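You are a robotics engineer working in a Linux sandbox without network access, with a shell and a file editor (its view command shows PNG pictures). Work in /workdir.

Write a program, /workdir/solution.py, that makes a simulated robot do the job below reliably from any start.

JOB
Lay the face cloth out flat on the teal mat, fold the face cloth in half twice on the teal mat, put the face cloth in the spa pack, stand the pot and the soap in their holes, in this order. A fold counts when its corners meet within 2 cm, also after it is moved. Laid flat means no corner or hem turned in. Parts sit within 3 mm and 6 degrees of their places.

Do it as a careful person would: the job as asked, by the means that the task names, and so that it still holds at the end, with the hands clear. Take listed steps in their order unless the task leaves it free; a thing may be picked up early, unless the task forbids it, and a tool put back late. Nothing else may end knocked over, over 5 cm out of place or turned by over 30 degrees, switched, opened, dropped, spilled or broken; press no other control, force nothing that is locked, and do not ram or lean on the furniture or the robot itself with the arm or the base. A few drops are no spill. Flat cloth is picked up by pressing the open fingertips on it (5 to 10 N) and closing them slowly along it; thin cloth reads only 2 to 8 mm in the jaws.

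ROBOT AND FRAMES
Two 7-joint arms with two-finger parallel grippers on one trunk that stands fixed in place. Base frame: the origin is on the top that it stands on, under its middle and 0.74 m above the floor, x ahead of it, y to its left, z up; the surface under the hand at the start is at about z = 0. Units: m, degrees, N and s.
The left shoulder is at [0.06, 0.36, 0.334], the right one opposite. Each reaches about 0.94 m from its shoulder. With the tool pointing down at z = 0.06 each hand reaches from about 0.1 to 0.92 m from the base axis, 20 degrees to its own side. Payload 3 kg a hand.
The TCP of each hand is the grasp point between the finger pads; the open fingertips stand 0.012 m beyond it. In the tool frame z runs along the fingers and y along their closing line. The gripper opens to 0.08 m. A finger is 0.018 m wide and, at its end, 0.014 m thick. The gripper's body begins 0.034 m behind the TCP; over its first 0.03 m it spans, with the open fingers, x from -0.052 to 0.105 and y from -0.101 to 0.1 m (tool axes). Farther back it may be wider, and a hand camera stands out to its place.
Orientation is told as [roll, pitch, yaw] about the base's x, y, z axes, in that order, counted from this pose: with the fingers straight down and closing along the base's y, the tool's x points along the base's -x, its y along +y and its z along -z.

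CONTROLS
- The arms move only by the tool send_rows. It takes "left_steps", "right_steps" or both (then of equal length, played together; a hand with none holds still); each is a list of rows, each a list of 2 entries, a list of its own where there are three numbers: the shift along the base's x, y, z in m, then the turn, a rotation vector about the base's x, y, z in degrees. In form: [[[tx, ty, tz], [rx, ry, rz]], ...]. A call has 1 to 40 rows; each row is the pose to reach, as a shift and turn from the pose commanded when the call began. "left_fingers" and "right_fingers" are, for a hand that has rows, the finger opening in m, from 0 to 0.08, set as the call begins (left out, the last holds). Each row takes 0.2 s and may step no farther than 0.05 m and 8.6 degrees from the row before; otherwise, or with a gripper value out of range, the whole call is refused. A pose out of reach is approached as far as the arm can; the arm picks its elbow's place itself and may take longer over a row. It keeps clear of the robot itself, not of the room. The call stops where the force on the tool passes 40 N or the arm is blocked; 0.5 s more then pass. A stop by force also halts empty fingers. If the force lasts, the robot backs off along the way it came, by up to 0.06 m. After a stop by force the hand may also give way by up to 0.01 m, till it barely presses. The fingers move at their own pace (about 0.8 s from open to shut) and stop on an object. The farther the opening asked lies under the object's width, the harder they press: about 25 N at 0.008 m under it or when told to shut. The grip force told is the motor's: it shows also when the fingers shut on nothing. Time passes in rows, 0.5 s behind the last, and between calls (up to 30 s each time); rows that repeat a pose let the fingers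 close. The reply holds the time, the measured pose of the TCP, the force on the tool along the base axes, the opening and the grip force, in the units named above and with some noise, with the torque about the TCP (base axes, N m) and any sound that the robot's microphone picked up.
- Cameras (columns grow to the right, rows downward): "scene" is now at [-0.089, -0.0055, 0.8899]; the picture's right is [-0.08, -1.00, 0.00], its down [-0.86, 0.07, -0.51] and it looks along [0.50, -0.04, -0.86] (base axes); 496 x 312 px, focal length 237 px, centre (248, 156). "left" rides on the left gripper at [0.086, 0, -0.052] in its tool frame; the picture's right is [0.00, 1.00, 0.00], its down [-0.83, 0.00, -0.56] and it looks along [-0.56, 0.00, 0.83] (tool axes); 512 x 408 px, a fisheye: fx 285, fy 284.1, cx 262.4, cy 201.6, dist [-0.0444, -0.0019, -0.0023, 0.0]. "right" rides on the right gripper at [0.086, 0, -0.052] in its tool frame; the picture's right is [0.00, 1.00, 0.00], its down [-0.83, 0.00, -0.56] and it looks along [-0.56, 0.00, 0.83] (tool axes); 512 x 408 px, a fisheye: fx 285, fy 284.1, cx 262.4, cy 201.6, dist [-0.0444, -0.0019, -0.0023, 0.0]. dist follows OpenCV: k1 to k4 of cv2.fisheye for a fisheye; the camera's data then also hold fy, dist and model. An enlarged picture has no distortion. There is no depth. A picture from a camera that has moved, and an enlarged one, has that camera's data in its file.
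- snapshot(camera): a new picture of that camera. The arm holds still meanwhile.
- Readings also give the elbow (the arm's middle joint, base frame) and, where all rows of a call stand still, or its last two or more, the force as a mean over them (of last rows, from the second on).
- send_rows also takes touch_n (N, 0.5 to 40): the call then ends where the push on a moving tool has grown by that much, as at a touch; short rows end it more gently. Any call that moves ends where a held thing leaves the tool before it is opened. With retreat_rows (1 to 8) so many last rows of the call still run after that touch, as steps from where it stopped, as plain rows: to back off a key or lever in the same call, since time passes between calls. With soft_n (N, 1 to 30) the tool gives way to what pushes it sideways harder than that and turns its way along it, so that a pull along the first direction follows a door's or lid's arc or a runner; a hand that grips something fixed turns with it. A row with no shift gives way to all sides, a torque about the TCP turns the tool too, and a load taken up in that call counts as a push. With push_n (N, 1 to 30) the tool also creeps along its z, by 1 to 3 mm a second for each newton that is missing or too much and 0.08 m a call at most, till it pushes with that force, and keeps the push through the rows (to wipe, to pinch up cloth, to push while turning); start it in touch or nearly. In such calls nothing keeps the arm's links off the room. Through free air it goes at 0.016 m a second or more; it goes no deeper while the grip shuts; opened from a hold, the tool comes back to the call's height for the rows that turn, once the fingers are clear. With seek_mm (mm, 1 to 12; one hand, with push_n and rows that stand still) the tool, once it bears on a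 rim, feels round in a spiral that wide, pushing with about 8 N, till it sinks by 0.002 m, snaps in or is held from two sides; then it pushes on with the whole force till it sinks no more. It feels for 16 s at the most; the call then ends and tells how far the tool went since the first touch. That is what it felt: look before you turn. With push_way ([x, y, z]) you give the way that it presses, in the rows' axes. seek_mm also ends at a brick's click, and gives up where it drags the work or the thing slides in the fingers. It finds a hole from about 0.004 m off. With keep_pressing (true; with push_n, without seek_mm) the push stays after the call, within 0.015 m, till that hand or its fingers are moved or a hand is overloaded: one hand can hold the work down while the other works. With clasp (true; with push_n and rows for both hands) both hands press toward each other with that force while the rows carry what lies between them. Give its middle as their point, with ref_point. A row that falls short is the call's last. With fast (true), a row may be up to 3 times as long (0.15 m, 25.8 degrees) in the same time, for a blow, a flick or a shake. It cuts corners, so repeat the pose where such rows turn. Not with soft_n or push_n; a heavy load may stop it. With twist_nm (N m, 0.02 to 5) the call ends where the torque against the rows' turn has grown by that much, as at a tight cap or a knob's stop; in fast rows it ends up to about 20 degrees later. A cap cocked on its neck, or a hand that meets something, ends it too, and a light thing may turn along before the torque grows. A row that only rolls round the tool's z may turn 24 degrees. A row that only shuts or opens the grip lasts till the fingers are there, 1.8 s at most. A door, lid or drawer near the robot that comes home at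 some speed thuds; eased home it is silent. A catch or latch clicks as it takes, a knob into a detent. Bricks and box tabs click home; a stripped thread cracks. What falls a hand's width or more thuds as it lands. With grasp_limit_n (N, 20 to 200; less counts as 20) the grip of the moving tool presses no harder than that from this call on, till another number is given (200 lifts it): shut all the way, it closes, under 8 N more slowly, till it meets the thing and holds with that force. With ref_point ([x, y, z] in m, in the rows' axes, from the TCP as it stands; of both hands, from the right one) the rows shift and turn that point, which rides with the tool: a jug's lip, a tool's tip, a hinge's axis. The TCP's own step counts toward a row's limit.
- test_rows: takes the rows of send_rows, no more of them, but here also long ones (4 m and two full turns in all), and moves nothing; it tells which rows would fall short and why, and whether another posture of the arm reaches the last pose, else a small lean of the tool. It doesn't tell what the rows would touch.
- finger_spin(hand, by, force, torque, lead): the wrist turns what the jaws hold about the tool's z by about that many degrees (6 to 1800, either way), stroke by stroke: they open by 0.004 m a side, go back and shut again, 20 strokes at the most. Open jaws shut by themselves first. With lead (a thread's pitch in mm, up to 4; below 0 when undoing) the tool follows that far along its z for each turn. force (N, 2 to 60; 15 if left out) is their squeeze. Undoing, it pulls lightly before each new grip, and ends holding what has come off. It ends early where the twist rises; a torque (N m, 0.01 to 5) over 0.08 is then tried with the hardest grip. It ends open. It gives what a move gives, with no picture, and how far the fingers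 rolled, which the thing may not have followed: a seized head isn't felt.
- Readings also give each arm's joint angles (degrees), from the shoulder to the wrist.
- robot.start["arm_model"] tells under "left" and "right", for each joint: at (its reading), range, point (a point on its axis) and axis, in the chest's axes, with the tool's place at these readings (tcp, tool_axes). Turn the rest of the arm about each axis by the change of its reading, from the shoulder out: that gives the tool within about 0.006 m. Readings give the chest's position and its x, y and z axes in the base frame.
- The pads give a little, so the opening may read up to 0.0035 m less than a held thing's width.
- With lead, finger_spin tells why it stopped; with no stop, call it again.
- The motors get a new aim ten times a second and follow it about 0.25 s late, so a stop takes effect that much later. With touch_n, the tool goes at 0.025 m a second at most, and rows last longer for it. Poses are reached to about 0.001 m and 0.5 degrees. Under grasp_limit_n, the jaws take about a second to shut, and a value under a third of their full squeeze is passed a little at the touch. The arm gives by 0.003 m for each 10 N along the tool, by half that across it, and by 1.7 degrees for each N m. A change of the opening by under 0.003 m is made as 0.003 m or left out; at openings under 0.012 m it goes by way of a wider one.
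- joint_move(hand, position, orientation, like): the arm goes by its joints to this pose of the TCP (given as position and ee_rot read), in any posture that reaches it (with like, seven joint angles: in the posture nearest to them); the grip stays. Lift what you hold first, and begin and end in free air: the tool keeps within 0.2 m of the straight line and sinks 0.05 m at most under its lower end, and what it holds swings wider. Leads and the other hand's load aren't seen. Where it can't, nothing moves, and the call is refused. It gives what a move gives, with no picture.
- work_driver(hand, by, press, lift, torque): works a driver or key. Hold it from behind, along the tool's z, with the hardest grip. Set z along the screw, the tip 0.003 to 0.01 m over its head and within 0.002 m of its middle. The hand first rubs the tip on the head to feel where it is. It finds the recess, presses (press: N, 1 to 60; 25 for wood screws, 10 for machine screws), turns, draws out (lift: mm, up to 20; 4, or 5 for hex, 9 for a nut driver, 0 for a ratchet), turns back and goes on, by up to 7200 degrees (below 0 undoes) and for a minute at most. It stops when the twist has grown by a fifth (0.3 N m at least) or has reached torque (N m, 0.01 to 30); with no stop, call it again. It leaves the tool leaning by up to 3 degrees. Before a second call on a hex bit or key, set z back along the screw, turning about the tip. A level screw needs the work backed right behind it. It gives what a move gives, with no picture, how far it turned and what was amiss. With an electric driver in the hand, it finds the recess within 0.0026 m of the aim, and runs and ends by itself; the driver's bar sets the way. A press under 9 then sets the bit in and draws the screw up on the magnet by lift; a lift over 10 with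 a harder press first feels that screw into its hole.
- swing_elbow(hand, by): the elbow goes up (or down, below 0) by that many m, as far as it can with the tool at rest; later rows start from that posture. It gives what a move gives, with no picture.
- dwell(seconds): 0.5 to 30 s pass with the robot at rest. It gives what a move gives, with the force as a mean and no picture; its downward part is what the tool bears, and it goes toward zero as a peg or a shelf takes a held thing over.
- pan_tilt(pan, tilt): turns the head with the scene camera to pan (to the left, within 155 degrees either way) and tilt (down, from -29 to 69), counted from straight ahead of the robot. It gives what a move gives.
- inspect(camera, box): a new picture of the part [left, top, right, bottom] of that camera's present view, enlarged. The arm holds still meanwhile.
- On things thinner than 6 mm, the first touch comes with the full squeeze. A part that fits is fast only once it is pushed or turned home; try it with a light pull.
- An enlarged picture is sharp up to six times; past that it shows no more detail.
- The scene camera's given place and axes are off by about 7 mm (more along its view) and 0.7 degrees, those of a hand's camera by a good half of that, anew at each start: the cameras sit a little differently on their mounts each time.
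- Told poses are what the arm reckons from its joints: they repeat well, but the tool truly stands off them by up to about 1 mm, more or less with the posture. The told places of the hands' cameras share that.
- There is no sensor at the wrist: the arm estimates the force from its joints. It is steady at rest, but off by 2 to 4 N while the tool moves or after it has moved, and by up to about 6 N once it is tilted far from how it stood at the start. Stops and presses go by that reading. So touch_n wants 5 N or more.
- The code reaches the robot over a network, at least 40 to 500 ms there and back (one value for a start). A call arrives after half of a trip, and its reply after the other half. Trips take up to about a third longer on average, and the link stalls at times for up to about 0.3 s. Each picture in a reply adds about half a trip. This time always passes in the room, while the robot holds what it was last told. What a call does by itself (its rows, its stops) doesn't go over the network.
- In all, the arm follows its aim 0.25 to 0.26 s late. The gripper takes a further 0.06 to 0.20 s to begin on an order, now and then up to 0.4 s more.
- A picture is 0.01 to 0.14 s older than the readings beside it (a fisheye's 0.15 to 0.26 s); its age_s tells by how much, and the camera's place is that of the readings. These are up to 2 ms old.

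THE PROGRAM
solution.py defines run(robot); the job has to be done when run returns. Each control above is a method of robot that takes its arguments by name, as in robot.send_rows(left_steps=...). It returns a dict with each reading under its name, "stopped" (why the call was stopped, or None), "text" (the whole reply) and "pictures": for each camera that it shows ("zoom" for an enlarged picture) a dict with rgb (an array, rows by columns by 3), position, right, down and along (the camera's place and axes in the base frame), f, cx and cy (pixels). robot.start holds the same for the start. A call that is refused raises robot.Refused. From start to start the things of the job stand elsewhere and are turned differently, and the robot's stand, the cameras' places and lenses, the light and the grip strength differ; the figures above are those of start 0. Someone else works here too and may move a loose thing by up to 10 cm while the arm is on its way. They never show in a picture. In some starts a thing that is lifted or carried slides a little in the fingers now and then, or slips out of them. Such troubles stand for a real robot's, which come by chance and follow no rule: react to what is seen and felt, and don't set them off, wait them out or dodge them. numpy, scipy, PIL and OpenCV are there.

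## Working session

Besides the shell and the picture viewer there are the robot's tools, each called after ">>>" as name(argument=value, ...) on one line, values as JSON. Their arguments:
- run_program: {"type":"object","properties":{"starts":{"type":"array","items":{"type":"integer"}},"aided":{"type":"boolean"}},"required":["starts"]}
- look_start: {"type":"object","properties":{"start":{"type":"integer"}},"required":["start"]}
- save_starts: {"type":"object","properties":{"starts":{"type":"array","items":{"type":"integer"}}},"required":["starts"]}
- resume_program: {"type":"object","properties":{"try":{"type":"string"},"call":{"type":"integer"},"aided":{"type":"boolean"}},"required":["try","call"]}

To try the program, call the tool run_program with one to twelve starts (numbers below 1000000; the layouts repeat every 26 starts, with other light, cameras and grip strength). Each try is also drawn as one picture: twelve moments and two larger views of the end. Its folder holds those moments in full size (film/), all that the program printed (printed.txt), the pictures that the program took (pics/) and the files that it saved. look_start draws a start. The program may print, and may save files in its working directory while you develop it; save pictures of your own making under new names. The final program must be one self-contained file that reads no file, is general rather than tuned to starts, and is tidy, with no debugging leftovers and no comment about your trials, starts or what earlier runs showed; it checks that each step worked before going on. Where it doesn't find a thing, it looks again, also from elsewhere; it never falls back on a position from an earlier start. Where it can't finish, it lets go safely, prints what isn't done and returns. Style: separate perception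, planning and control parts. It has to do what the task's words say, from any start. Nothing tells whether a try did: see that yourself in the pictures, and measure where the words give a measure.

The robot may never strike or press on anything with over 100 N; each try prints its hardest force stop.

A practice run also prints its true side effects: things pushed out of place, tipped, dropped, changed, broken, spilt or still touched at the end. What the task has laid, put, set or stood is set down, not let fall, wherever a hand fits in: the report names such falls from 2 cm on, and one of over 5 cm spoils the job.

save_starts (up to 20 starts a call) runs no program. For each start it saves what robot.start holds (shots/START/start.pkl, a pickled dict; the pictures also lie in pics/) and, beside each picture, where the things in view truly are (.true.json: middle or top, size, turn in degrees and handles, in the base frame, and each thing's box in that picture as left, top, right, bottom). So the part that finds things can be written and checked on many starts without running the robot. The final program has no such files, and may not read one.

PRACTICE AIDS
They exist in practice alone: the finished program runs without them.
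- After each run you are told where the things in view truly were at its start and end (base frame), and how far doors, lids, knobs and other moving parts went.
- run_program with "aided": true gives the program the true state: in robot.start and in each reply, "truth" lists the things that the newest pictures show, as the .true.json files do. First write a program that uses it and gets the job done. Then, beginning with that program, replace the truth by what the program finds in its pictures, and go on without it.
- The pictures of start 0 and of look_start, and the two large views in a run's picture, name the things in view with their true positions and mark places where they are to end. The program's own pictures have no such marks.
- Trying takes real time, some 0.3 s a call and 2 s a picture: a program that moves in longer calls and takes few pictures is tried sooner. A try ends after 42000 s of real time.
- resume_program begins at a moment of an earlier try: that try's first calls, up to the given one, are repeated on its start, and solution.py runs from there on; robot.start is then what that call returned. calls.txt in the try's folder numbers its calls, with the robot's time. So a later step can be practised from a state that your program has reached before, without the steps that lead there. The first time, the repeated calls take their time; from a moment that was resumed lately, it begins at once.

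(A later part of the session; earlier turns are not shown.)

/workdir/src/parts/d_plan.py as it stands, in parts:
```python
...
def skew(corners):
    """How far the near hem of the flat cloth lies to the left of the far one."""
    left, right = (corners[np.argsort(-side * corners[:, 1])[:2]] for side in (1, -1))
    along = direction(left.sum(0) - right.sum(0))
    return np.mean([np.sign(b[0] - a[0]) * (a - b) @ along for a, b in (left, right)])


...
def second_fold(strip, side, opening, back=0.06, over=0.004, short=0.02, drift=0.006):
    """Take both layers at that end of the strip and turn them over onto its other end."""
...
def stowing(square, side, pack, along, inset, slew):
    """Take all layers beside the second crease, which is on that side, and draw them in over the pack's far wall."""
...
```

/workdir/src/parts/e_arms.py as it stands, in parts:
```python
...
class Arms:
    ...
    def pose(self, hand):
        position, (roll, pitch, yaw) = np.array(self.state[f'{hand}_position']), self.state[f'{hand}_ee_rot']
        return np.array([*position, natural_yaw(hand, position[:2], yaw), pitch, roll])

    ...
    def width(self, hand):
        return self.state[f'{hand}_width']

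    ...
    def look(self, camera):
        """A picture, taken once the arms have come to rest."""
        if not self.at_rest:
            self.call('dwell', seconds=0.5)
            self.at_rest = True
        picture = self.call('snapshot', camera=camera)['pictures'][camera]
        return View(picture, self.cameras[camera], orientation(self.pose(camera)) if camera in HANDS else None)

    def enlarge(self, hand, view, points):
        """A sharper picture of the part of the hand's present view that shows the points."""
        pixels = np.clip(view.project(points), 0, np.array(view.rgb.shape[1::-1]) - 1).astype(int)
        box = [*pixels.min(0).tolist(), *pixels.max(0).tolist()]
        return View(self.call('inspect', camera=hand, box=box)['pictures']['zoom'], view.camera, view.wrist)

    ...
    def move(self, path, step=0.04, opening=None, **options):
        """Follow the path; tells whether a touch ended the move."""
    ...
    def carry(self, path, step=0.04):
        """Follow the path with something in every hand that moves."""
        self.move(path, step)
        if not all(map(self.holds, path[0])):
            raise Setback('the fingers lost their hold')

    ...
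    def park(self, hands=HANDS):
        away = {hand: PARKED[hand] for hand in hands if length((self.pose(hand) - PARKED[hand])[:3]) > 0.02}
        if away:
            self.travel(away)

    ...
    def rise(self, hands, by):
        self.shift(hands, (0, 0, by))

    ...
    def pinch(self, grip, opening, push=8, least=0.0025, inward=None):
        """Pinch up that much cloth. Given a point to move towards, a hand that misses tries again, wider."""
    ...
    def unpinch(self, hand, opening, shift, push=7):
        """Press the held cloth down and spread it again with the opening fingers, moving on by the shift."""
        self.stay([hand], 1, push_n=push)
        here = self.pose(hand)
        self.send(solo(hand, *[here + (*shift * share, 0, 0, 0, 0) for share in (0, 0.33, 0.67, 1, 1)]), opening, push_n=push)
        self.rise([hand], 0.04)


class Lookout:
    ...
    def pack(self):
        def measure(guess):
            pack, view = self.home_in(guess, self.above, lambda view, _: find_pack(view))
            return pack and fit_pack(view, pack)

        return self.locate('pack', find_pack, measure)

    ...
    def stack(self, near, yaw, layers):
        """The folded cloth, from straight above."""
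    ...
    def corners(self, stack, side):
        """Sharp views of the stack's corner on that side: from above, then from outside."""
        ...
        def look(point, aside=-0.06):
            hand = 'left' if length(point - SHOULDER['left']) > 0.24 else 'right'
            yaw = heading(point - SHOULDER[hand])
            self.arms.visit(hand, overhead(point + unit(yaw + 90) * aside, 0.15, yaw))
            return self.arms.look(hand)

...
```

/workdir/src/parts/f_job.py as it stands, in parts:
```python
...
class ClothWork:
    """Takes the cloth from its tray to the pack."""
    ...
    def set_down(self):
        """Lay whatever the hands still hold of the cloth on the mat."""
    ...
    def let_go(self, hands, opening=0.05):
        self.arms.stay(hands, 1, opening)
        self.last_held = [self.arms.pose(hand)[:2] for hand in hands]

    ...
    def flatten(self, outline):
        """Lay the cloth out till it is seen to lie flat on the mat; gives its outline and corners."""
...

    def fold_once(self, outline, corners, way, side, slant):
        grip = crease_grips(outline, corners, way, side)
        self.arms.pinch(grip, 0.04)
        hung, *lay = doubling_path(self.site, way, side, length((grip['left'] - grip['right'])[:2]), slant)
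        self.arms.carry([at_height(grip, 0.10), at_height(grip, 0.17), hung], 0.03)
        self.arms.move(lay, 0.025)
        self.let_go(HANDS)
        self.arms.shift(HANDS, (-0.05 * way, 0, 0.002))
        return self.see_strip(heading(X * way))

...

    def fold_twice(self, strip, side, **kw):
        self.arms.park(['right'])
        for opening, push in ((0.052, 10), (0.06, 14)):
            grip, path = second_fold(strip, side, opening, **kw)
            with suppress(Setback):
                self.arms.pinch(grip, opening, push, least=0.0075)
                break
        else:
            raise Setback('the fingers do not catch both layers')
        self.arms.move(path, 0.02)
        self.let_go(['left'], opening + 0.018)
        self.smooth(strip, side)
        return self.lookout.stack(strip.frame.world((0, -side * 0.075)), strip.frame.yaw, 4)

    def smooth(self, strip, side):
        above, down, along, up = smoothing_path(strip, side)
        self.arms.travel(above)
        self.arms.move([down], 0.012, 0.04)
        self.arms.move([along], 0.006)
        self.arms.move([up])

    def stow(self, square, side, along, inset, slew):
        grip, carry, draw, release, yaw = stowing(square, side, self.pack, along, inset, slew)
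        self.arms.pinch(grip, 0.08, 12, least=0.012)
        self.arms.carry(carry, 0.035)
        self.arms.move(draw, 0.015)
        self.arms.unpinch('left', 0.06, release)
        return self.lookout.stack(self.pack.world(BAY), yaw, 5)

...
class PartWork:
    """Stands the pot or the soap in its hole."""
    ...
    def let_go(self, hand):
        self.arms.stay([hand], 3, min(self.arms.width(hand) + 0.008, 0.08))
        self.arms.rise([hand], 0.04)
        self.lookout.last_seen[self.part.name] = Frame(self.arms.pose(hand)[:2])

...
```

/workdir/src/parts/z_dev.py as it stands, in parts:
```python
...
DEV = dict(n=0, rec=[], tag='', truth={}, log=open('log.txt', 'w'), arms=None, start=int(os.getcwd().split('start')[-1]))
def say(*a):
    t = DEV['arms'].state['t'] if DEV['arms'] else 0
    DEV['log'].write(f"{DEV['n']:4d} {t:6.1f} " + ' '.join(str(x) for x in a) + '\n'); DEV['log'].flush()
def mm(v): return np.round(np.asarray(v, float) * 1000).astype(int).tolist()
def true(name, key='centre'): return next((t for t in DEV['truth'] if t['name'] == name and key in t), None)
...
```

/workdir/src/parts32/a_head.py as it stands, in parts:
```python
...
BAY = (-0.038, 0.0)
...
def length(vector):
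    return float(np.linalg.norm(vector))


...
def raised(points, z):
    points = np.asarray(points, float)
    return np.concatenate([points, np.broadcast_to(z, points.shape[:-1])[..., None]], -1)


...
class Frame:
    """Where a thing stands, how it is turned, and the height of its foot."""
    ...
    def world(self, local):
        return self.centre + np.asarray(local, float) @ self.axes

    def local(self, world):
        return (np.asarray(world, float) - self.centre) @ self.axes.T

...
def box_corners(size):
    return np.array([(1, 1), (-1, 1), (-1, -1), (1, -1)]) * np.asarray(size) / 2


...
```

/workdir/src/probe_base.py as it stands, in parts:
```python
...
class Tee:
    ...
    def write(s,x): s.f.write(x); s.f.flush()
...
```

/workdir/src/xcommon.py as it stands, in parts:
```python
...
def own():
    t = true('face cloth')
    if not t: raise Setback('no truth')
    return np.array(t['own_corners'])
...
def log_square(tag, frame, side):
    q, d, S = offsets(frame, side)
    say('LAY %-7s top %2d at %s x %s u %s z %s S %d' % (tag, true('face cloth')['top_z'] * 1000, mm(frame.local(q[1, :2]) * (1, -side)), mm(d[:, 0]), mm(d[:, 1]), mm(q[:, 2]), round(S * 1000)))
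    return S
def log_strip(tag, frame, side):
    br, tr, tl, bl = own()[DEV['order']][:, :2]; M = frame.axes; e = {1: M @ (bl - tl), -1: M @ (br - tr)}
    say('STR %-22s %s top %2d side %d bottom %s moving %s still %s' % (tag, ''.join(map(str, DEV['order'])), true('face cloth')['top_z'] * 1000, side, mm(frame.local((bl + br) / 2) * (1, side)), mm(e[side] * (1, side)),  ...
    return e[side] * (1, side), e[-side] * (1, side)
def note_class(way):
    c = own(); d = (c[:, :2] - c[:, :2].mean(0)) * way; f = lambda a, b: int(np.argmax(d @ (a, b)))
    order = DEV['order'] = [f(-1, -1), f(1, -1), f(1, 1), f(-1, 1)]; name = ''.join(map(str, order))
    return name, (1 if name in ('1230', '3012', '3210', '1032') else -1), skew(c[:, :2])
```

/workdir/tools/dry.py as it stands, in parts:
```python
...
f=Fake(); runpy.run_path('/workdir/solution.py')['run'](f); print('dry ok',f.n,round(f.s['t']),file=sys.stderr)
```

```bash
cd /workdir; python3 - <<'EOF'
p='src/parts/f_job.py'; s=open(p).read()
s=s.replace("def fold_once(self, outline, corners, way, side, slant):","def fold_once(self, outline, corners, way, side, slant, drag):")
s=s.replace("length((grip['left'] - grip['right'])[:2]), slant)","length((grip['left'] - grip['right'])[:2]), slant, drag)")
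a=s.index('    def fold_twice('); b=s.index('    def smooth(')
s=s[:a]+'''    def fold_twice(self, strip, side, opening=0.052, **kw):
        self.arms.park(['right'])
        grip, path = second_fold(strip, side, opening, **kw)
        self.arms.pinch(grip, opening, 10, least=0.0055)
        self.arms.move(path, 0.02)
        self.let_go(['left'], opening + 0.018)
        self.smooth(strip, side)
        return self.lookout.stack(strip.frame.world((0, -side * 0.075)), strip.frame.yaw, 4)

'''+s[b:]
open(p,'w').write(s)
EOF
cat > src/x35.py <<'EOF'


# ---- experiment 35 ----
ClothWork.LAYS = 7
def x_carry_out(self):
    k, A, LO = min(DEV['start'] % 26, 11), self.arms, self.lookout; way = -1
    try:
        flat = self.flatten(None)
        name, side, sk = note_class(way); slant, drag = (6, 9, 12)[k % 3], (0.06, 0.09)[k // 6]
        say('VAR fold1', name, 'skew seen', mm(skew(flat[1])), 'true', mm(sk), 'slant', slant, 'drag', mm(drag))
        strip = self.fold_once(*flat, way, side, slant, drag)
        log_strip('final', strip.frame, side); DEV['layers'] = DEV['order'][::side]
        over = (0.005, 0.008)[k % 2]; say('VAR fold2 over', mm(over))
        square = self.fold_twice(strip, side, short=0.021, over=over); log_square('turned', square.frame, side)
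        self.pack = LO.pack(); square = LO.stack(square.frame.centre, square.frame.yaw, 4)
        LO.corners(square, -side)
        if log_square('ready', square.frame, side) < 0.04:
            along, slew = ((0.045, 0.0), (0.045, 0.025), (0.035, 0.0), (0.052, 0.012))[(k + k // 4) % 4]; say('VAR stow along', mm(along), 'slew', mm(slew))
            square = self.stow(square, side, along, 0.038, slew); log_square('stowed', square.frame, side); LO.corners(square, -side)
    except Setback:
        self.set_down()
_smooth = ClothWork.smooth
def smooth(self, strip, side):
    self.arms.rise(['left'], 0.05); self.arms.look('left'); log_square('let go', strip.frame, side); _smooth(self, strip, side)
ClothWork.smooth = smooth
def log_hang(A, tag, side):
    v = A.look('scene')
    if not true('face cloth'): return
    p = A.pose('left'); f = Frame(p[:2], p[3] + 90 + side * 90); q = own()[DEV['layers']]; d = f.local(q[:, :2]) * (1, -side)
    say('HNG %-7s w %.1f x %s u %s z %s' % (tag, A.width('left') * 1000, mm(d[:, 0]), mm(d[:, 1]), mm(q[:, 2] - p[2])))
    DEV['arms'].enlarge('scene', v, raised(p[:2] + box_corners((0.26, 0.26)), p[2] - 0.05))
def x_stow(self, square, side, along, inset, slew):
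    A = self.arms; grip, carry, draw, release, yaw = stowing(square, side, self.pack, along, inset, slew)
    A.pinch(grip, 0.08, 12, least=0.012); log_hang(A, 'pinched', side)
    A.carry(carry, 0.035); log_hang(A, 'hung', side)
    A.move(draw[:2], 0.015); log_hang(A, 'rim', side)
    A.move(draw[2:], 0.015); log_hang(A, 'drawn', side)
    A.unpinch('left', 0.06, release)
    return self.lookout.stack(self.pack.world(BAY), yaw, 5)
ClothWork.stow = x_stow
ClothWork.carry_out = x_carry_out
PartWork.carry_out = lambda self: None
ClothWork.restore_tray = lambda self: None
EOF
tools/build.sh src/parts/z_dev.py src/xcommon.py src/x35.py; python3 tools/dry.py 1;  grep -v "gather\|carried" /tmp/dry_start1/log.txt | cut -c1-160 | tail -18
```

```text
1832 solution.py
  76   96.4 >> fold_twice
  81  106.1 pinch l [502, 113, 15] w9.0 g20
  86  112.2 LAY let go  top 20 at [-70, 145] x [-10, 0, 0, -10] u [0, 0, 0, 20] z [5, 5, 5, 5] S 22
  93  125.3 stack 4 size [160, 154] area 0.271 ledge x+ 0 y- 0 y+ 0 TRUE open 0.28 top 20 x [-5, 5, 5, -5] y [5, 5, -15, 5] z [5, 5, 5, 5] SPREAD 22
  94  125.3 RES fold2 size [160, 154] area 0.271 ledge x+ 0 y- 0 y+ 0 TRUE open 0.28 top 20 x [-5, 5, 5, -5] y [5, 5, -15, 5] z [5, 5, 5, 5] SPREAD 22
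  94  125.3 LAY turned  top 20 at [-70, 70] x [-10, 0, 0, -10] u [0, 0, 0, 20] z [5, 5, 5, 5] S 22
  97  130.4 pack [567.1, 345.0] 90.0 z0.0 
 100  135.5 stack 4 size [160, 154] area 0.271 ledge x+ 0 y- 0 y+ 0 TRUE open 0.28 top 20 x [-5, 5, 5, -5] y [5, 5, -15, 5] z [5, 5, 5, 5] SPREAD 22
 117  141.9 LAY ready   top 20 at [-70, 70] x [-10, 0, 0, -10] u [0, 0, 0, 20] z [5, 5, 5, 5] S 22
 117  141.9 VAR stow along 45 slew 25
 121  149.5 pinch l [470, -39, 15] w16.0 g20
 123  149.5 HNG pinched w 16.0 x [-125, -115, -115, -125] u [111, 111, 111, 131] z [-10, -10, -10, -10]
 127  154.2 HNG hung    w 16.0 x [410, 410, 410, 430] u [-110, -120, -120, -110] z [-170, -170, -170, -170]
 131  156.3 HNG rim     w 16.0 x [410, 410, 410, 430] u [-62, -72, -72, -62] z [-105, -105, -105, -105]
 135  159.4 HNG drawn   w 16.0 x [435, 435, 435, 455] u [56, 46, 46, 56] z [-28, -28, -28, -28]
 142  166.6 stack 5 size [156, 152] area 0.262 ledge x+ 0 y- 0 y+ 0 TRUE open 0.28 top 20 x [-5, 5, 5, -5] y [5, 5, -15, 5] z [5, 5, 5, 5] SPREAD 22
 143  166.6 LAY stowed  top 20 at [70, 70] x [0, 0, 0, 20] u [10, 0, 0, 10] z [5, 5, 5, 5] S 22
 160  176.5 END real 19 s
dry ok 133 176
```

```bash
cd /workdir; ls; ls src src/parts; wc -l src/parts/*.py solution.py; cat src/x35.py
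```

```text
__pycache__
lab
pics
queue.txt
runs
shots
solution.py
src
start0
tools
view
src:
common.py
first.py
lab.py
p1.py
p10.py
p11.py
p2.py
p3.py
p4.py
p5.py
p6.py
p7.py
p8.py
p9.py
parts
parts21
parts26
parts27
parts31
parts32
probe_base.py
t.py
x21.py
x22.py
x26.py
x27.py
x31.py
x32.py
x33.py
x35.py
xcommon.py
xr.py
xt.py

src/parts:
a_head.py
b_see.py
c_cloth.py
d_plan.py
e_arms.py
f_job.py
z_dev.py
   145 src/parts/a_head.py
   316 src/parts/b_see.py
   150 src/parts/c_cloth.py
   304 src/parts/d_plan.py
   330 src/parts/e_arms.py
   421 src/parts/f_job.py
   101 src/parts/z_dev.py
  1832 solution.py
  3599 total


# ---- experiment 35 ----
ClothWork.LAYS = 7
def x_carry_out(self):
    k, A, LO = min(DEV['start'] % 26, 11), self.arms, self.lookout; way = -1
    try:
        flat = self.flatten(None)
        name, side, sk = note_class(way); slant, drag = (6, 9, 12)[k % 3], (0.06, 0.09)[k // 6]
        say('VAR fold1', name, 'skew seen', mm(skew(flat[1])), 'true', mm(sk), 'slant', slant, 'drag', mm(drag))
        strip = self.fold_once(*flat, way, side, slant, drag)
        log_strip('final', strip.frame, side); DEV['layers'] = DEV['order'][::side]
        over = (0.005, 0.008)[k % 2]; say('VAR fold2 over', mm(over))
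        square = self.fold_twice(strip, side, short=0.021, over=over); log_square('turned', square.frame, side)
        self.pack = LO.pack(); square = LO.stack(square.frame.centre, square.frame.yaw, 4)
        LO.corners(square, -side)
        if log_square('ready', square.frame, side) < 0.04:
            along, slew = ((0.045, 0.0), (0.045, 0.025), (0.035, 0.0), (0.052, 0.012))[(k + k // 4) % 4]; say('VAR stow along', mm(along), 'slew', mm(slew))
            square = self.stow(square, side, along, 0.038, slew); log_square('stowed', square.frame, side); LO.corners(square, -side)
    except Setback:
        self.set_down()
_smooth = ClothWork.smooth
def smooth(self, strip, side):
    self.arms.rise(['left'], 0.05); self.arms.look('left'); log_square('let go', strip.frame, side); _smooth(self, strip, side)
ClothWork.smooth = smooth
def log_hang(A, tag, side):
    v = A.look('scene')
    if not true('face cloth'): return
    p = A.pose('left'); f = Frame(p[:2], p[3] + 90 + side * 90); q = own()[DEV['layers']]; d = f.local(q[:, :2]) * (1, -side)
    say('HNG %-7s w %.1f x %s u %s z %s' % (tag, A.width('left') * 1000, mm(d[:, 0]), mm(d[:, 1]), mm(q[:, 2] - p[2])))
    DEV['arms'].enlarge('scene', v, raised(p[:2] + box_corners((0.26, 0.26)), p[2] - 0.05))
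def x_stow(self, square, side, along, inset, slew):
    A = self.arms; grip, carry, draw, release, yaw = stowing(square, side, self.pack, along, inset, slew)
    A.pinch(grip, 0.08, 12, least=0.012); log_hang(A, 'pinched', side)
    A.carry(carry, 0.035); log_hang(A, 'hung', side)
    A.move(draw[:2], 0.015); log_hang(A, 'rim', side)
    A.move(draw[2:], 0.015); log_hang(A, 'drawn', side)
    A.unpinch('left', 0.06, release)
    return self.lookout.stack(self.pack.world(BAY), yaw, 5)
ClothWork.stow = x_stow
ClothWork.carry_out = x_carry_out
PartWork.carry_out = lambda self: None
ClothWork.restore_tray = lambda self: None
```

>>> run_program(starts=[156,157,158,159,160,161,162,163,164,165,166,168], aided=true)

```text
start 156: the program ran to its end; ended at 316 s after 179 calls; force stops 0; side effects: none; picture: runs/035_start156/film.png
truly, at the start (base frame, m): face cloth middle [0.298, -0.378, 0.018], its own corners [[0.174, -0.421, 0.016], [0.349, -0.494, 0.007], [0.415, -0.358, 0.007], [0.242, -0.256, 0.011]], 40% lying open; teal mat top [0.5, -0.11, 0.0], turned 90.0 degrees; spa pack top [0.576, 0.206, 0.004], turned 85.0 degrees; spa pack middle [0.579, 0.244, 0.018], turned 85.0 degrees; night cream pot middle [0.403, 0.186, 0.016], turned 102.0 degrees; boxed soap middle [0.375, 0.302, 0.014], turned 14.0 degrees
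truly, at the end (base frame, m): face cloth middle [0.577, 0.19, 0.018], its own corners [[0.629, 0.276, 0.007], [0.641, 0.274, 0.013], [0.626, 0.271, 0.025], [0.629, 0.262, 0.007]], 26% lying open; teal mat top [0.5, -0.11, 0.0], turned 90.0 degrees; spa pack top [0.576, 0.206, 0.004], turned 85.0 degrees; spa pack middle [0.579, 0.244, 0.018], turned 85.0 degrees; night cream pot middle [0.403, 0.186, 0.016], turned 102.0 degrees; boxed soap middle [0.375, 0.302, 0.014], turned 14.0 degrees; face cloth tray middle [0.291, -0.404, 0.02], turned 69.0 degrees

start 157: the program ran to its end; ended at 238 s after 143 calls; force stops 0; side effects: none; picture: runs/035_start157/film.png
truly, at the start (base frame, m): face cloth middle [0.292, -0.282, 0.018], its own corners [[0.208, -0.384, 0.016], [0.396, -0.355, 0.007], [0.381, -0.204, 0.007], [0.181, -0.207, 0.011]], 40% lying open; teal mat top [0.5, -0.01, 0.0], turned 90.0 degrees; spa pack top [0.567, 0.307, 0.004], turned 90.0 degrees; spa pack middle [0.567, 0.345, 0.018], turned 90.0 degrees; night cream pot middle [0.375, 0.287, 0.016], turned 88.0 degrees; boxed soap middle [0.387, 0.362, 0.014], turned 117.0 degrees; face cloth tray middle [0.292, -0.28, 0.02], turned 99.0 degrees
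truly, at the end (base frame, m): face cloth middle [0.498, 0.135, 0.015], its own corners [[0.437, 0.212, 0.006], [0.435, 0.215, 0.045], [0.425, 0.144, 0.027], [0.444, 0.204, 0.003]], 26% lying open; teal mat top [0.5, -0.01, 0.0], turned 90.0 degrees; spa pack top [0.567, 0.307, 0.004], turned 90.0 degrees; spa pack middle [0.567, 0.345, 0.018], turned 90.0 degrees; night cream pot middle [0.375, 0.287, 0.016], turned 88.0 degrees; boxed soap middle [0.387, 0.362, 0.014], turned 117.0 degrees; face cloth tray middle [0.297, -0.304, 0.02], turned 99.0 degrees

start 158: the program ran to its end; ended at 276 s after 170 calls; force stops 0; side effects: spa tray was pushed out of place; picture: runs/035_start158/film.png
truly, at the start (base frame, m): face cloth middle [0.415, -0.277, 0.018], its own corners [[0.288, -0.312, 0.016], [0.457, -0.396, 0.007], [0.533, -0.265, 0.007], [0.367, -0.152, 0.011]], 40% lying open; teal mat top [0.5, -0.06, 0.0], turned 90.0 degrees; spa pack top [0.544, 0.489, 0.004], turned -81.0 degrees; spa pack middle [0.551, 0.452, 0.018], turned -81.0 degrees; night cream pot middle [0.418, 0.243, 0.016], turned 101.0 degrees; boxed soap middle [0.347, 0.32, 0.014], turned -52.0 degrees; face cloth tray middle [0.416, -0.276, 0.02], turned 64.0 degrees
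truly, at the end (base frame, m): face cloth middle [0.552, 0.482, 0.019], its own corners [[0.586, 0.582, 0.007], [0.586, 0.581, 0.017], [0.571, 0.573, 0.023], [0.59, 0.564, 0.007]], 25% lying open; teal mat top [0.5, -0.06, 0.0], turned 90.0 degrees; spa pack top [0.544, 0.489, 0.004], turned -81.0 degrees; spa pack middle [0.551, 0.452, 0.018], turned -81.0 degrees; night cream pot middle [0.418, 0.243, 0.016], turned 101.0 degrees; boxed soap middle [0.347, 0.32, 0.014], turned -52.0 degrees; face cloth tray middle [0.388, -0.365, 0.02], turned 64.0 degrees

start 159: the program ran to its end; ended at 285 s after 155 calls; force stops 0; side effects: spa tray was pushed out of place; picture: runs/035_start159/film.png
truly, at the start (base frame, m): face cloth middle [0.413, -0.247, 0.018], its own corners [[0.392, -0.378, 0.016], [0.54, -0.259, 0.007], [0.452, -0.136, 0.007], [0.28, -0.239, 0.011]], 40% lying open; teal mat top [0.5, -0.01, 0.0], turned 90.0 degrees; spa pack top [0.577, 0.306, 0.004], turned 87.0 degrees; spa pack middle [0.579, 0.344, 0.018], turned 87.0 degrees; night cream pot middle [0.401, 0.279, 0.016], turned 80.0 degrees; boxed soap middle [0.369, 0.351, 0.014], turned 114.0 degrees; face cloth tray middle [0.413, -0.246, 0.02], turned 129.0 degrees
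truly, at the end (base frame, m): face cloth middle [0.416, 0.019, 0.007], its own corners [[0.472, 0.073, 0.016], [0.338, -0.179, 0.018], [0.585, -0.031, 0.003], [0.448, 0.204, 0.004]], 69% lying open; teal mat top [0.5, -0.01, 0.0], turned 90.0 degrees; spa pack top [0.577, 0.306, 0.004], turned 87.0 degrees; spa pack middle [0.579, 0.344, 0.018], turned 87.0 degrees; night cream pot middle [0.401, 0.279, 0.016], turned 80.0 degrees; boxed soap middle [0.369, 0.351, 0.014], turned 114.0 degrees; face cloth tray middle [0.459, -0.322, 0.02], turned 129.0 degrees

start 160: the program ran to its end; ended at 379 s after 194 calls; force stops 0; side effects: spa tray was pushed out of place; picture: runs/035_start160/film.png
truly, at the start (base frame, m): face cloth middle [0.322, -0.268, 0.018], its own corners [[0.191, -0.284, 0.016], [0.346, -0.393, 0.007], [0.441, -0.274, 0.007], [0.294, -0.138, 0.011]], 40% lying open; teal mat top [0.5, -0.01, 0.0], turned 90.0 degrees; spa pack top [0.575, 0.305, 0.004], turned 89.0 degrees; spa pack middle [0.576, 0.343, 0.018], turned 89.0 degrees; night cream pot middle [0.41, 0.258, 0.016], turned 104.0 degrees; boxed soap middle [0.379, 0.374, 0.014], turned -87.0 degrees; face cloth tray middle [0.324, -0.268, 0.02], turned 55.0 degrees
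truly, at the end (base frame, m): face cloth middle [0.585, 0.294, 0.018], its own corners [[0.641, 0.384, 0.007], [0.639, 0.383, 0.017], [0.624, 0.38, 0.022], [0.642, 0.368, 0.007]], 26% lying open; teal mat top [0.5, -0.01, 0.0], turned 90.0 degrees; spa pack top [0.575, 0.305, 0.004], turned 89.0 degrees; spa pack middle [0.576, 0.343, 0.018], turned 89.0 degrees; night cream pot middle [0.41, 0.258, 0.016], turned 104.0 degrees; boxed soap middle [0.379, 0.374, 0.014], turned -87.0 degrees; face cloth tray middle [0.298, -0.321, 0.02], turned 55.0 degrees

start 161: the program ran to its end; ended at 337 s after 176 calls; force stops 0; side effects: none; picture: runs/035_start161/film.png
truly, at the start (base frame, m): face cloth middle [0.379, -0.3, 0.018], its own corners [[0.293, -0.4, 0.016], [0.481, -0.376, 0.007], [0.471, -0.225, 0.007], [0.27, -0.223, 0.011]], 39% lying open; teal mat top [0.5, -0.01, 0.0], turned 90.0 degrees; spa pack top [0.577, 0.413, 0.004], turned -99.0 degrees; spa pack middle [0.571, 0.375, 0.018], turned -99.0 degrees; night cream pot middle [0.387, 0.277, 0.016], turned 86.0 degrees; boxed soap middle [0.338, 0.359, 0.014], turned -166.0 degrees; face cloth tray middle [0.38, -0.299, 0.02], turned 97.0 degrees
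truly, at the end (base frame, m): face cloth middle [0.588, 0.406, 0.018], its own corners [[0.647, 0.493, 0.009], [0.65, 0.482, 0.021], [0.634, 0.481, 0.025], [0.649, 0.481, 0.008]], 26% lying open; teal mat top [0.5, -0.01, 0.0], turned 90.0 degrees; spa pack top [0.577, 0.413, 0.004], turned -99.0 degrees; spa pack middle [0.571, 0.375, 0.018], turned -99.0 degrees; night cream pot middle [0.387, 0.277, 0.016], turned 86.0 degrees; boxed soap middle [0.338, 0.359, 0.014], turned -166.0 degrees; face cloth tray middle [0.38, -0.299, 0.02], turned 97.0 degrees

start 162: the program ran to its end; ended at 284 s after 150 calls; force stops 0; side effects: none; picture: runs/035_start162/film.png
truly, at the start (base frame, m): face cloth middle [0.281, -0.318, 0.018], its own corners [[0.19, -0.414, 0.016], [0.379, -0.398, 0.007], [0.375, -0.247, 0.007], [0.175, -0.237, 0.011]], 40% lying open; teal mat top [0.5, -0.01, 0.0], turned 90.0 degrees; spa pack top [0.559, 0.308, 0.004], turned 80.0 degrees; spa pack middle [0.565, 0.345, 0.018], turned 80.0 degrees; night cream pot middle [0.371, 0.248, 0.016], turned 94.0 degrees; boxed soap middle [0.33, 0.356, 0.014], turned 54.0 degrees
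truly, at the end (base frame, m): face cloth middle [0.579, -0.008, 0.006], its own corners [[0.42, -0.093, 0.008], [0.526, 0.185, 0.005], [0.534, 0.074, 0.008], [0.631, -0.202, 0.01]], 67% lying open; teal mat top [0.5, -0.01, 0.0], turned 90.0 degrees; spa pack top [0.559, 0.308, 0.004], turned 80.0 degrees; spa pack middle [0.565, 0.345, 0.018], turned 80.0 degrees; night cream pot middle [0.371, 0.248, 0.016], turned 94.0 degrees; boxed soap middle [0.33, 0.356, 0.014], turned 54.0 degrees; face cloth tray middle [0.282, -0.312, 0.02], turned 96.0 degrees

start 163: the program ran to its end; ended at 332 s after 166 calls; force stops 0; side effects: spa tray was pushed out of place; picture: runs/035_start163/film.png
truly, at the start (base frame, m): face cloth middle [0.47, -0.232, 0.018], its own corners [[0.422, -0.355, 0.016], [0.591, -0.27, 0.007], [0.53, -0.131, 0.007], [0.341, -0.196, 0.011]], 40% lying open; teal mat top [0.5, -0.01, 0.0], turned 90.0 degrees; spa pack top [0.579, 0.299, 0.004], turned 91.0 degrees; spa pack middle [0.578, 0.337, 0.018], turned 91.0 degrees; night cream pot middle [0.414, 0.274, 0.016], turned 92.0 degrees; boxed soap middle [0.361, 0.355, 0.014], turned 111.0 degrees; face cloth tray middle [0.47, -0.231, 0.02], turned 117.0 degrees
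truly, at the end (base frame, m): face cloth middle [0.462, -0.02, 0.005], its own corners [[0.459, -0.141, 0.008], [0.424, 0.153, 0.008], [0.62, 0.091, 0.005], [0.544, -0.191, 0.003]], 76% lying open; teal mat top [0.5, -0.01, 0.0], turned 90.0 degrees; spa pack top [0.579, 0.299, 0.004], turned 91.0 degrees; spa pack middle [0.578, 0.337, 0.018], turned 91.0 degrees; night cream pot middle [0.414, 0.274, 0.016], turned 92.0 degrees; boxed soap middle [0.361, 0.355, 0.014], turned 111.0 degrees; face cloth tray middle [0.508, -0.32, 0.02], turned 118.0 degrees

start 164: the program ran to its end; ended at 234 s after 123 calls; force stops 0; side effects: none; picture: runs/035_start164/film.png
truly, at the start (base frame, m): face cloth middle [0.41, -0.317, 0.018], its own corners [[0.302, -0.393, 0.016], [0.49, -0.415, 0.007], [0.516, -0.266, 0.007], [0.322, -0.216, 0.011]], 40% lying open; teal mat top [0.5, -0.01, 0.0], turned 90.0 degrees; spa pack top [0.563, 0.307, 0.004], turned 88.0 degrees; spa pack middle [0.565, 0.345, 0.018], turned 88.0 degrees; night cream pot middle [0.408, 0.264, 0.016], turned 96.0 degrees; boxed soap middle [0.386, 0.364, 0.014], turned -144.0 degrees; face cloth tray middle [0.41, -0.316, 0.02], turned 83.0 degrees
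truly, at the end (base frame, m): face cloth middle [0.493, 0.135, 0.015], its own corners [[0.427, 0.214, 0.005], [0.43, 0.214, 0.048], [0.419, 0.153, 0.031], [0.437, 0.207, 0.003]], 25% lying open; teal mat top [0.5, -0.01, 0.0], turned 90.0 degrees; spa pack top [0.563, 0.307, 0.004], turned 88.0 degrees; spa pack middle [0.565, 0.345, 0.018], turned 88.0 degrees; night cream pot middle [0.408, 0.264, 0.016], turned 96.0 degrees; boxed soap middle [0.386, 0.364, 0.014], turned -144.0 degrees; face cloth tray middle [0.41, -0.316, 0.02], turned 83.0 degrees

start 165: the program ran to its end; ended at 328 s after 160 calls; force stops 0; side effects: spa tray was pushed out of place; picture: runs/035_start165/film.png
truly, at the start (base frame, m): face cloth middle [0.339, -0.248, 0.018], its own corners [[0.259, -0.352, 0.016], [0.445, -0.317, 0.007], [0.426, -0.167, 0.007], [0.226, -0.177, 0.011]], 40% lying open; teal mat top [0.5, -0.01, 0.0], turned 90.0 degrees; spa pack top [0.577, 0.302, 0.004], turned 93.0 degrees; spa pack middle [0.575, 0.34, 0.018], turned 93.0 degrees; night cream pot middle [0.405, 0.259, 0.016], turned 93.0 degrees; boxed soap middle [0.331, 0.392, 0.014], turned -48.0 degrees; face cloth tray middle [0.34, -0.246, 0.02], turned 101.0 degrees
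truly, at the end (base frame, m): face cloth middle [0.488, -0.008, 0.013], its own corners [[0.663, -0.053, 0.009], [0.553, -0.083, 0.012], [0.393, -0.027, 0.029], [0.565, 0.056, 0.031]], 43% lying open; teal mat top [0.5, -0.01, 0.0], turned 90.0 degrees; spa pack top [0.577, 0.302, 0.004], turned 93.0 degrees; spa pack middle [0.575, 0.34, 0.018], turned 93.0 degrees; night cream pot middle [0.405, 0.259, 0.016], turned 93.0 degrees; boxed soap middle [0.331, 0.392, 0.014], turned -48.0 degrees; face cloth tray middle [0.356, -0.314, 0.02], turned 100.0 degrees

start 166: the program ran to its end; ended at 339 s after 186 calls; force stops 0; side effects: spa tray was pushed out of place; picture: runs/035_start166/film.png
truly, at the start (base frame, m): face cloth middle [0.335, -0.284, 0.018], its own corners [[0.204, -0.298, 0.016], [0.357, -0.409, 0.007], [0.454, -0.292, 0.007], [0.309, -0.153, 0.011]], 40% lying open; teal mat top [0.5, -0.01, 0.0], turned 90.0 degrees; spa pack top [0.56, 0.305, 0.004], turned 86.0 degrees; spa pack middle [0.562, 0.343, 0.018], turned 86.0 degrees; night cream pot middle [0.395, 0.258, 0.016], turned 79.0 degrees; boxed soap middle [0.355, 0.358, 0.014], turned -21.0 degrees; face cloth tray middle [0.337, -0.284, 0.02], turned 54.0 degrees
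truly, at the end (base frame, m): face cloth middle [0.572, 0.297, 0.02], its own corners [[0.618, 0.386, 0.007], [0.627, 0.382, 0.019], [0.614, 0.376, 0.023], [0.617, 0.37, 0.007]], 26% lying open; teal mat top [0.5, -0.01, 0.0], turned 90.0 degrees; spa pack top [0.56, 0.305, 0.004], turned 86.0 degrees; spa pack middle [0.562, 0.343, 0.018], turned 86.0 degrees; night cream pot middle [0.395, 0.258, 0.016], turned 79.0 degrees; boxed soap middle [0.355, 0.358, 0.014], turned -21.0 degrees; face cloth tray middle [0.311, -0.328, 0.02], turned 54.0 degrees

start 168: the program ran to its end; ended at 256 s after 171 calls; force stops 0; side effects: spa tray was pushed out of place; picture: runs/035_start168/film.png
truly, at the start (base frame, m): face cloth middle [0.36, -0.246, 0.018], its own corners [[0.232, -0.279, 0.016], [0.4, -0.366, 0.007], [0.478, -0.236, 0.007], [0.314, -0.12, 0.011]], 40% lying open; teal mat top [0.5, -0.01, 0.0], turned 90.0 degrees; spa pack top [0.584, 0.301, 0.004], turned 94.0 degrees; spa pack middle [0.581, 0.339, 0.018], turned 94.0 degrees; night cream pot middle [0.381, 0.289, 0.016], turned 117.0 degrees; boxed soap middle [0.33, 0.363, 0.014], turned 68.0 degrees; face cloth tray middle [0.361, -0.245, 0.02], turned 63.0 degrees
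truly, at the end (base frame, m): face cloth middle [0.598, 0.297, 0.022], its own corners [[0.635, 0.391, 0.007], [0.634, 0.39, 0.016], [0.623, 0.379, 0.024], [0.64, 0.371, 0.007]], 23% lying open; teal mat top [0.5, -0.01, 0.0], turned 90.0 degrees; spa pack top [0.584, 0.301, 0.004], turned 94.0 degrees; spa pack middle [0.581, 0.339, 0.018], turned 94.0 degrees; night cream pot middle [0.381, 0.289, 0.016], turned 117.0 degrees; boxed soap middle [0.33, 0.363, 0.014], turned 68.0 degrees; face cloth tray middle [0.335, -0.325, 0.02], turned 63.0 degrees
```

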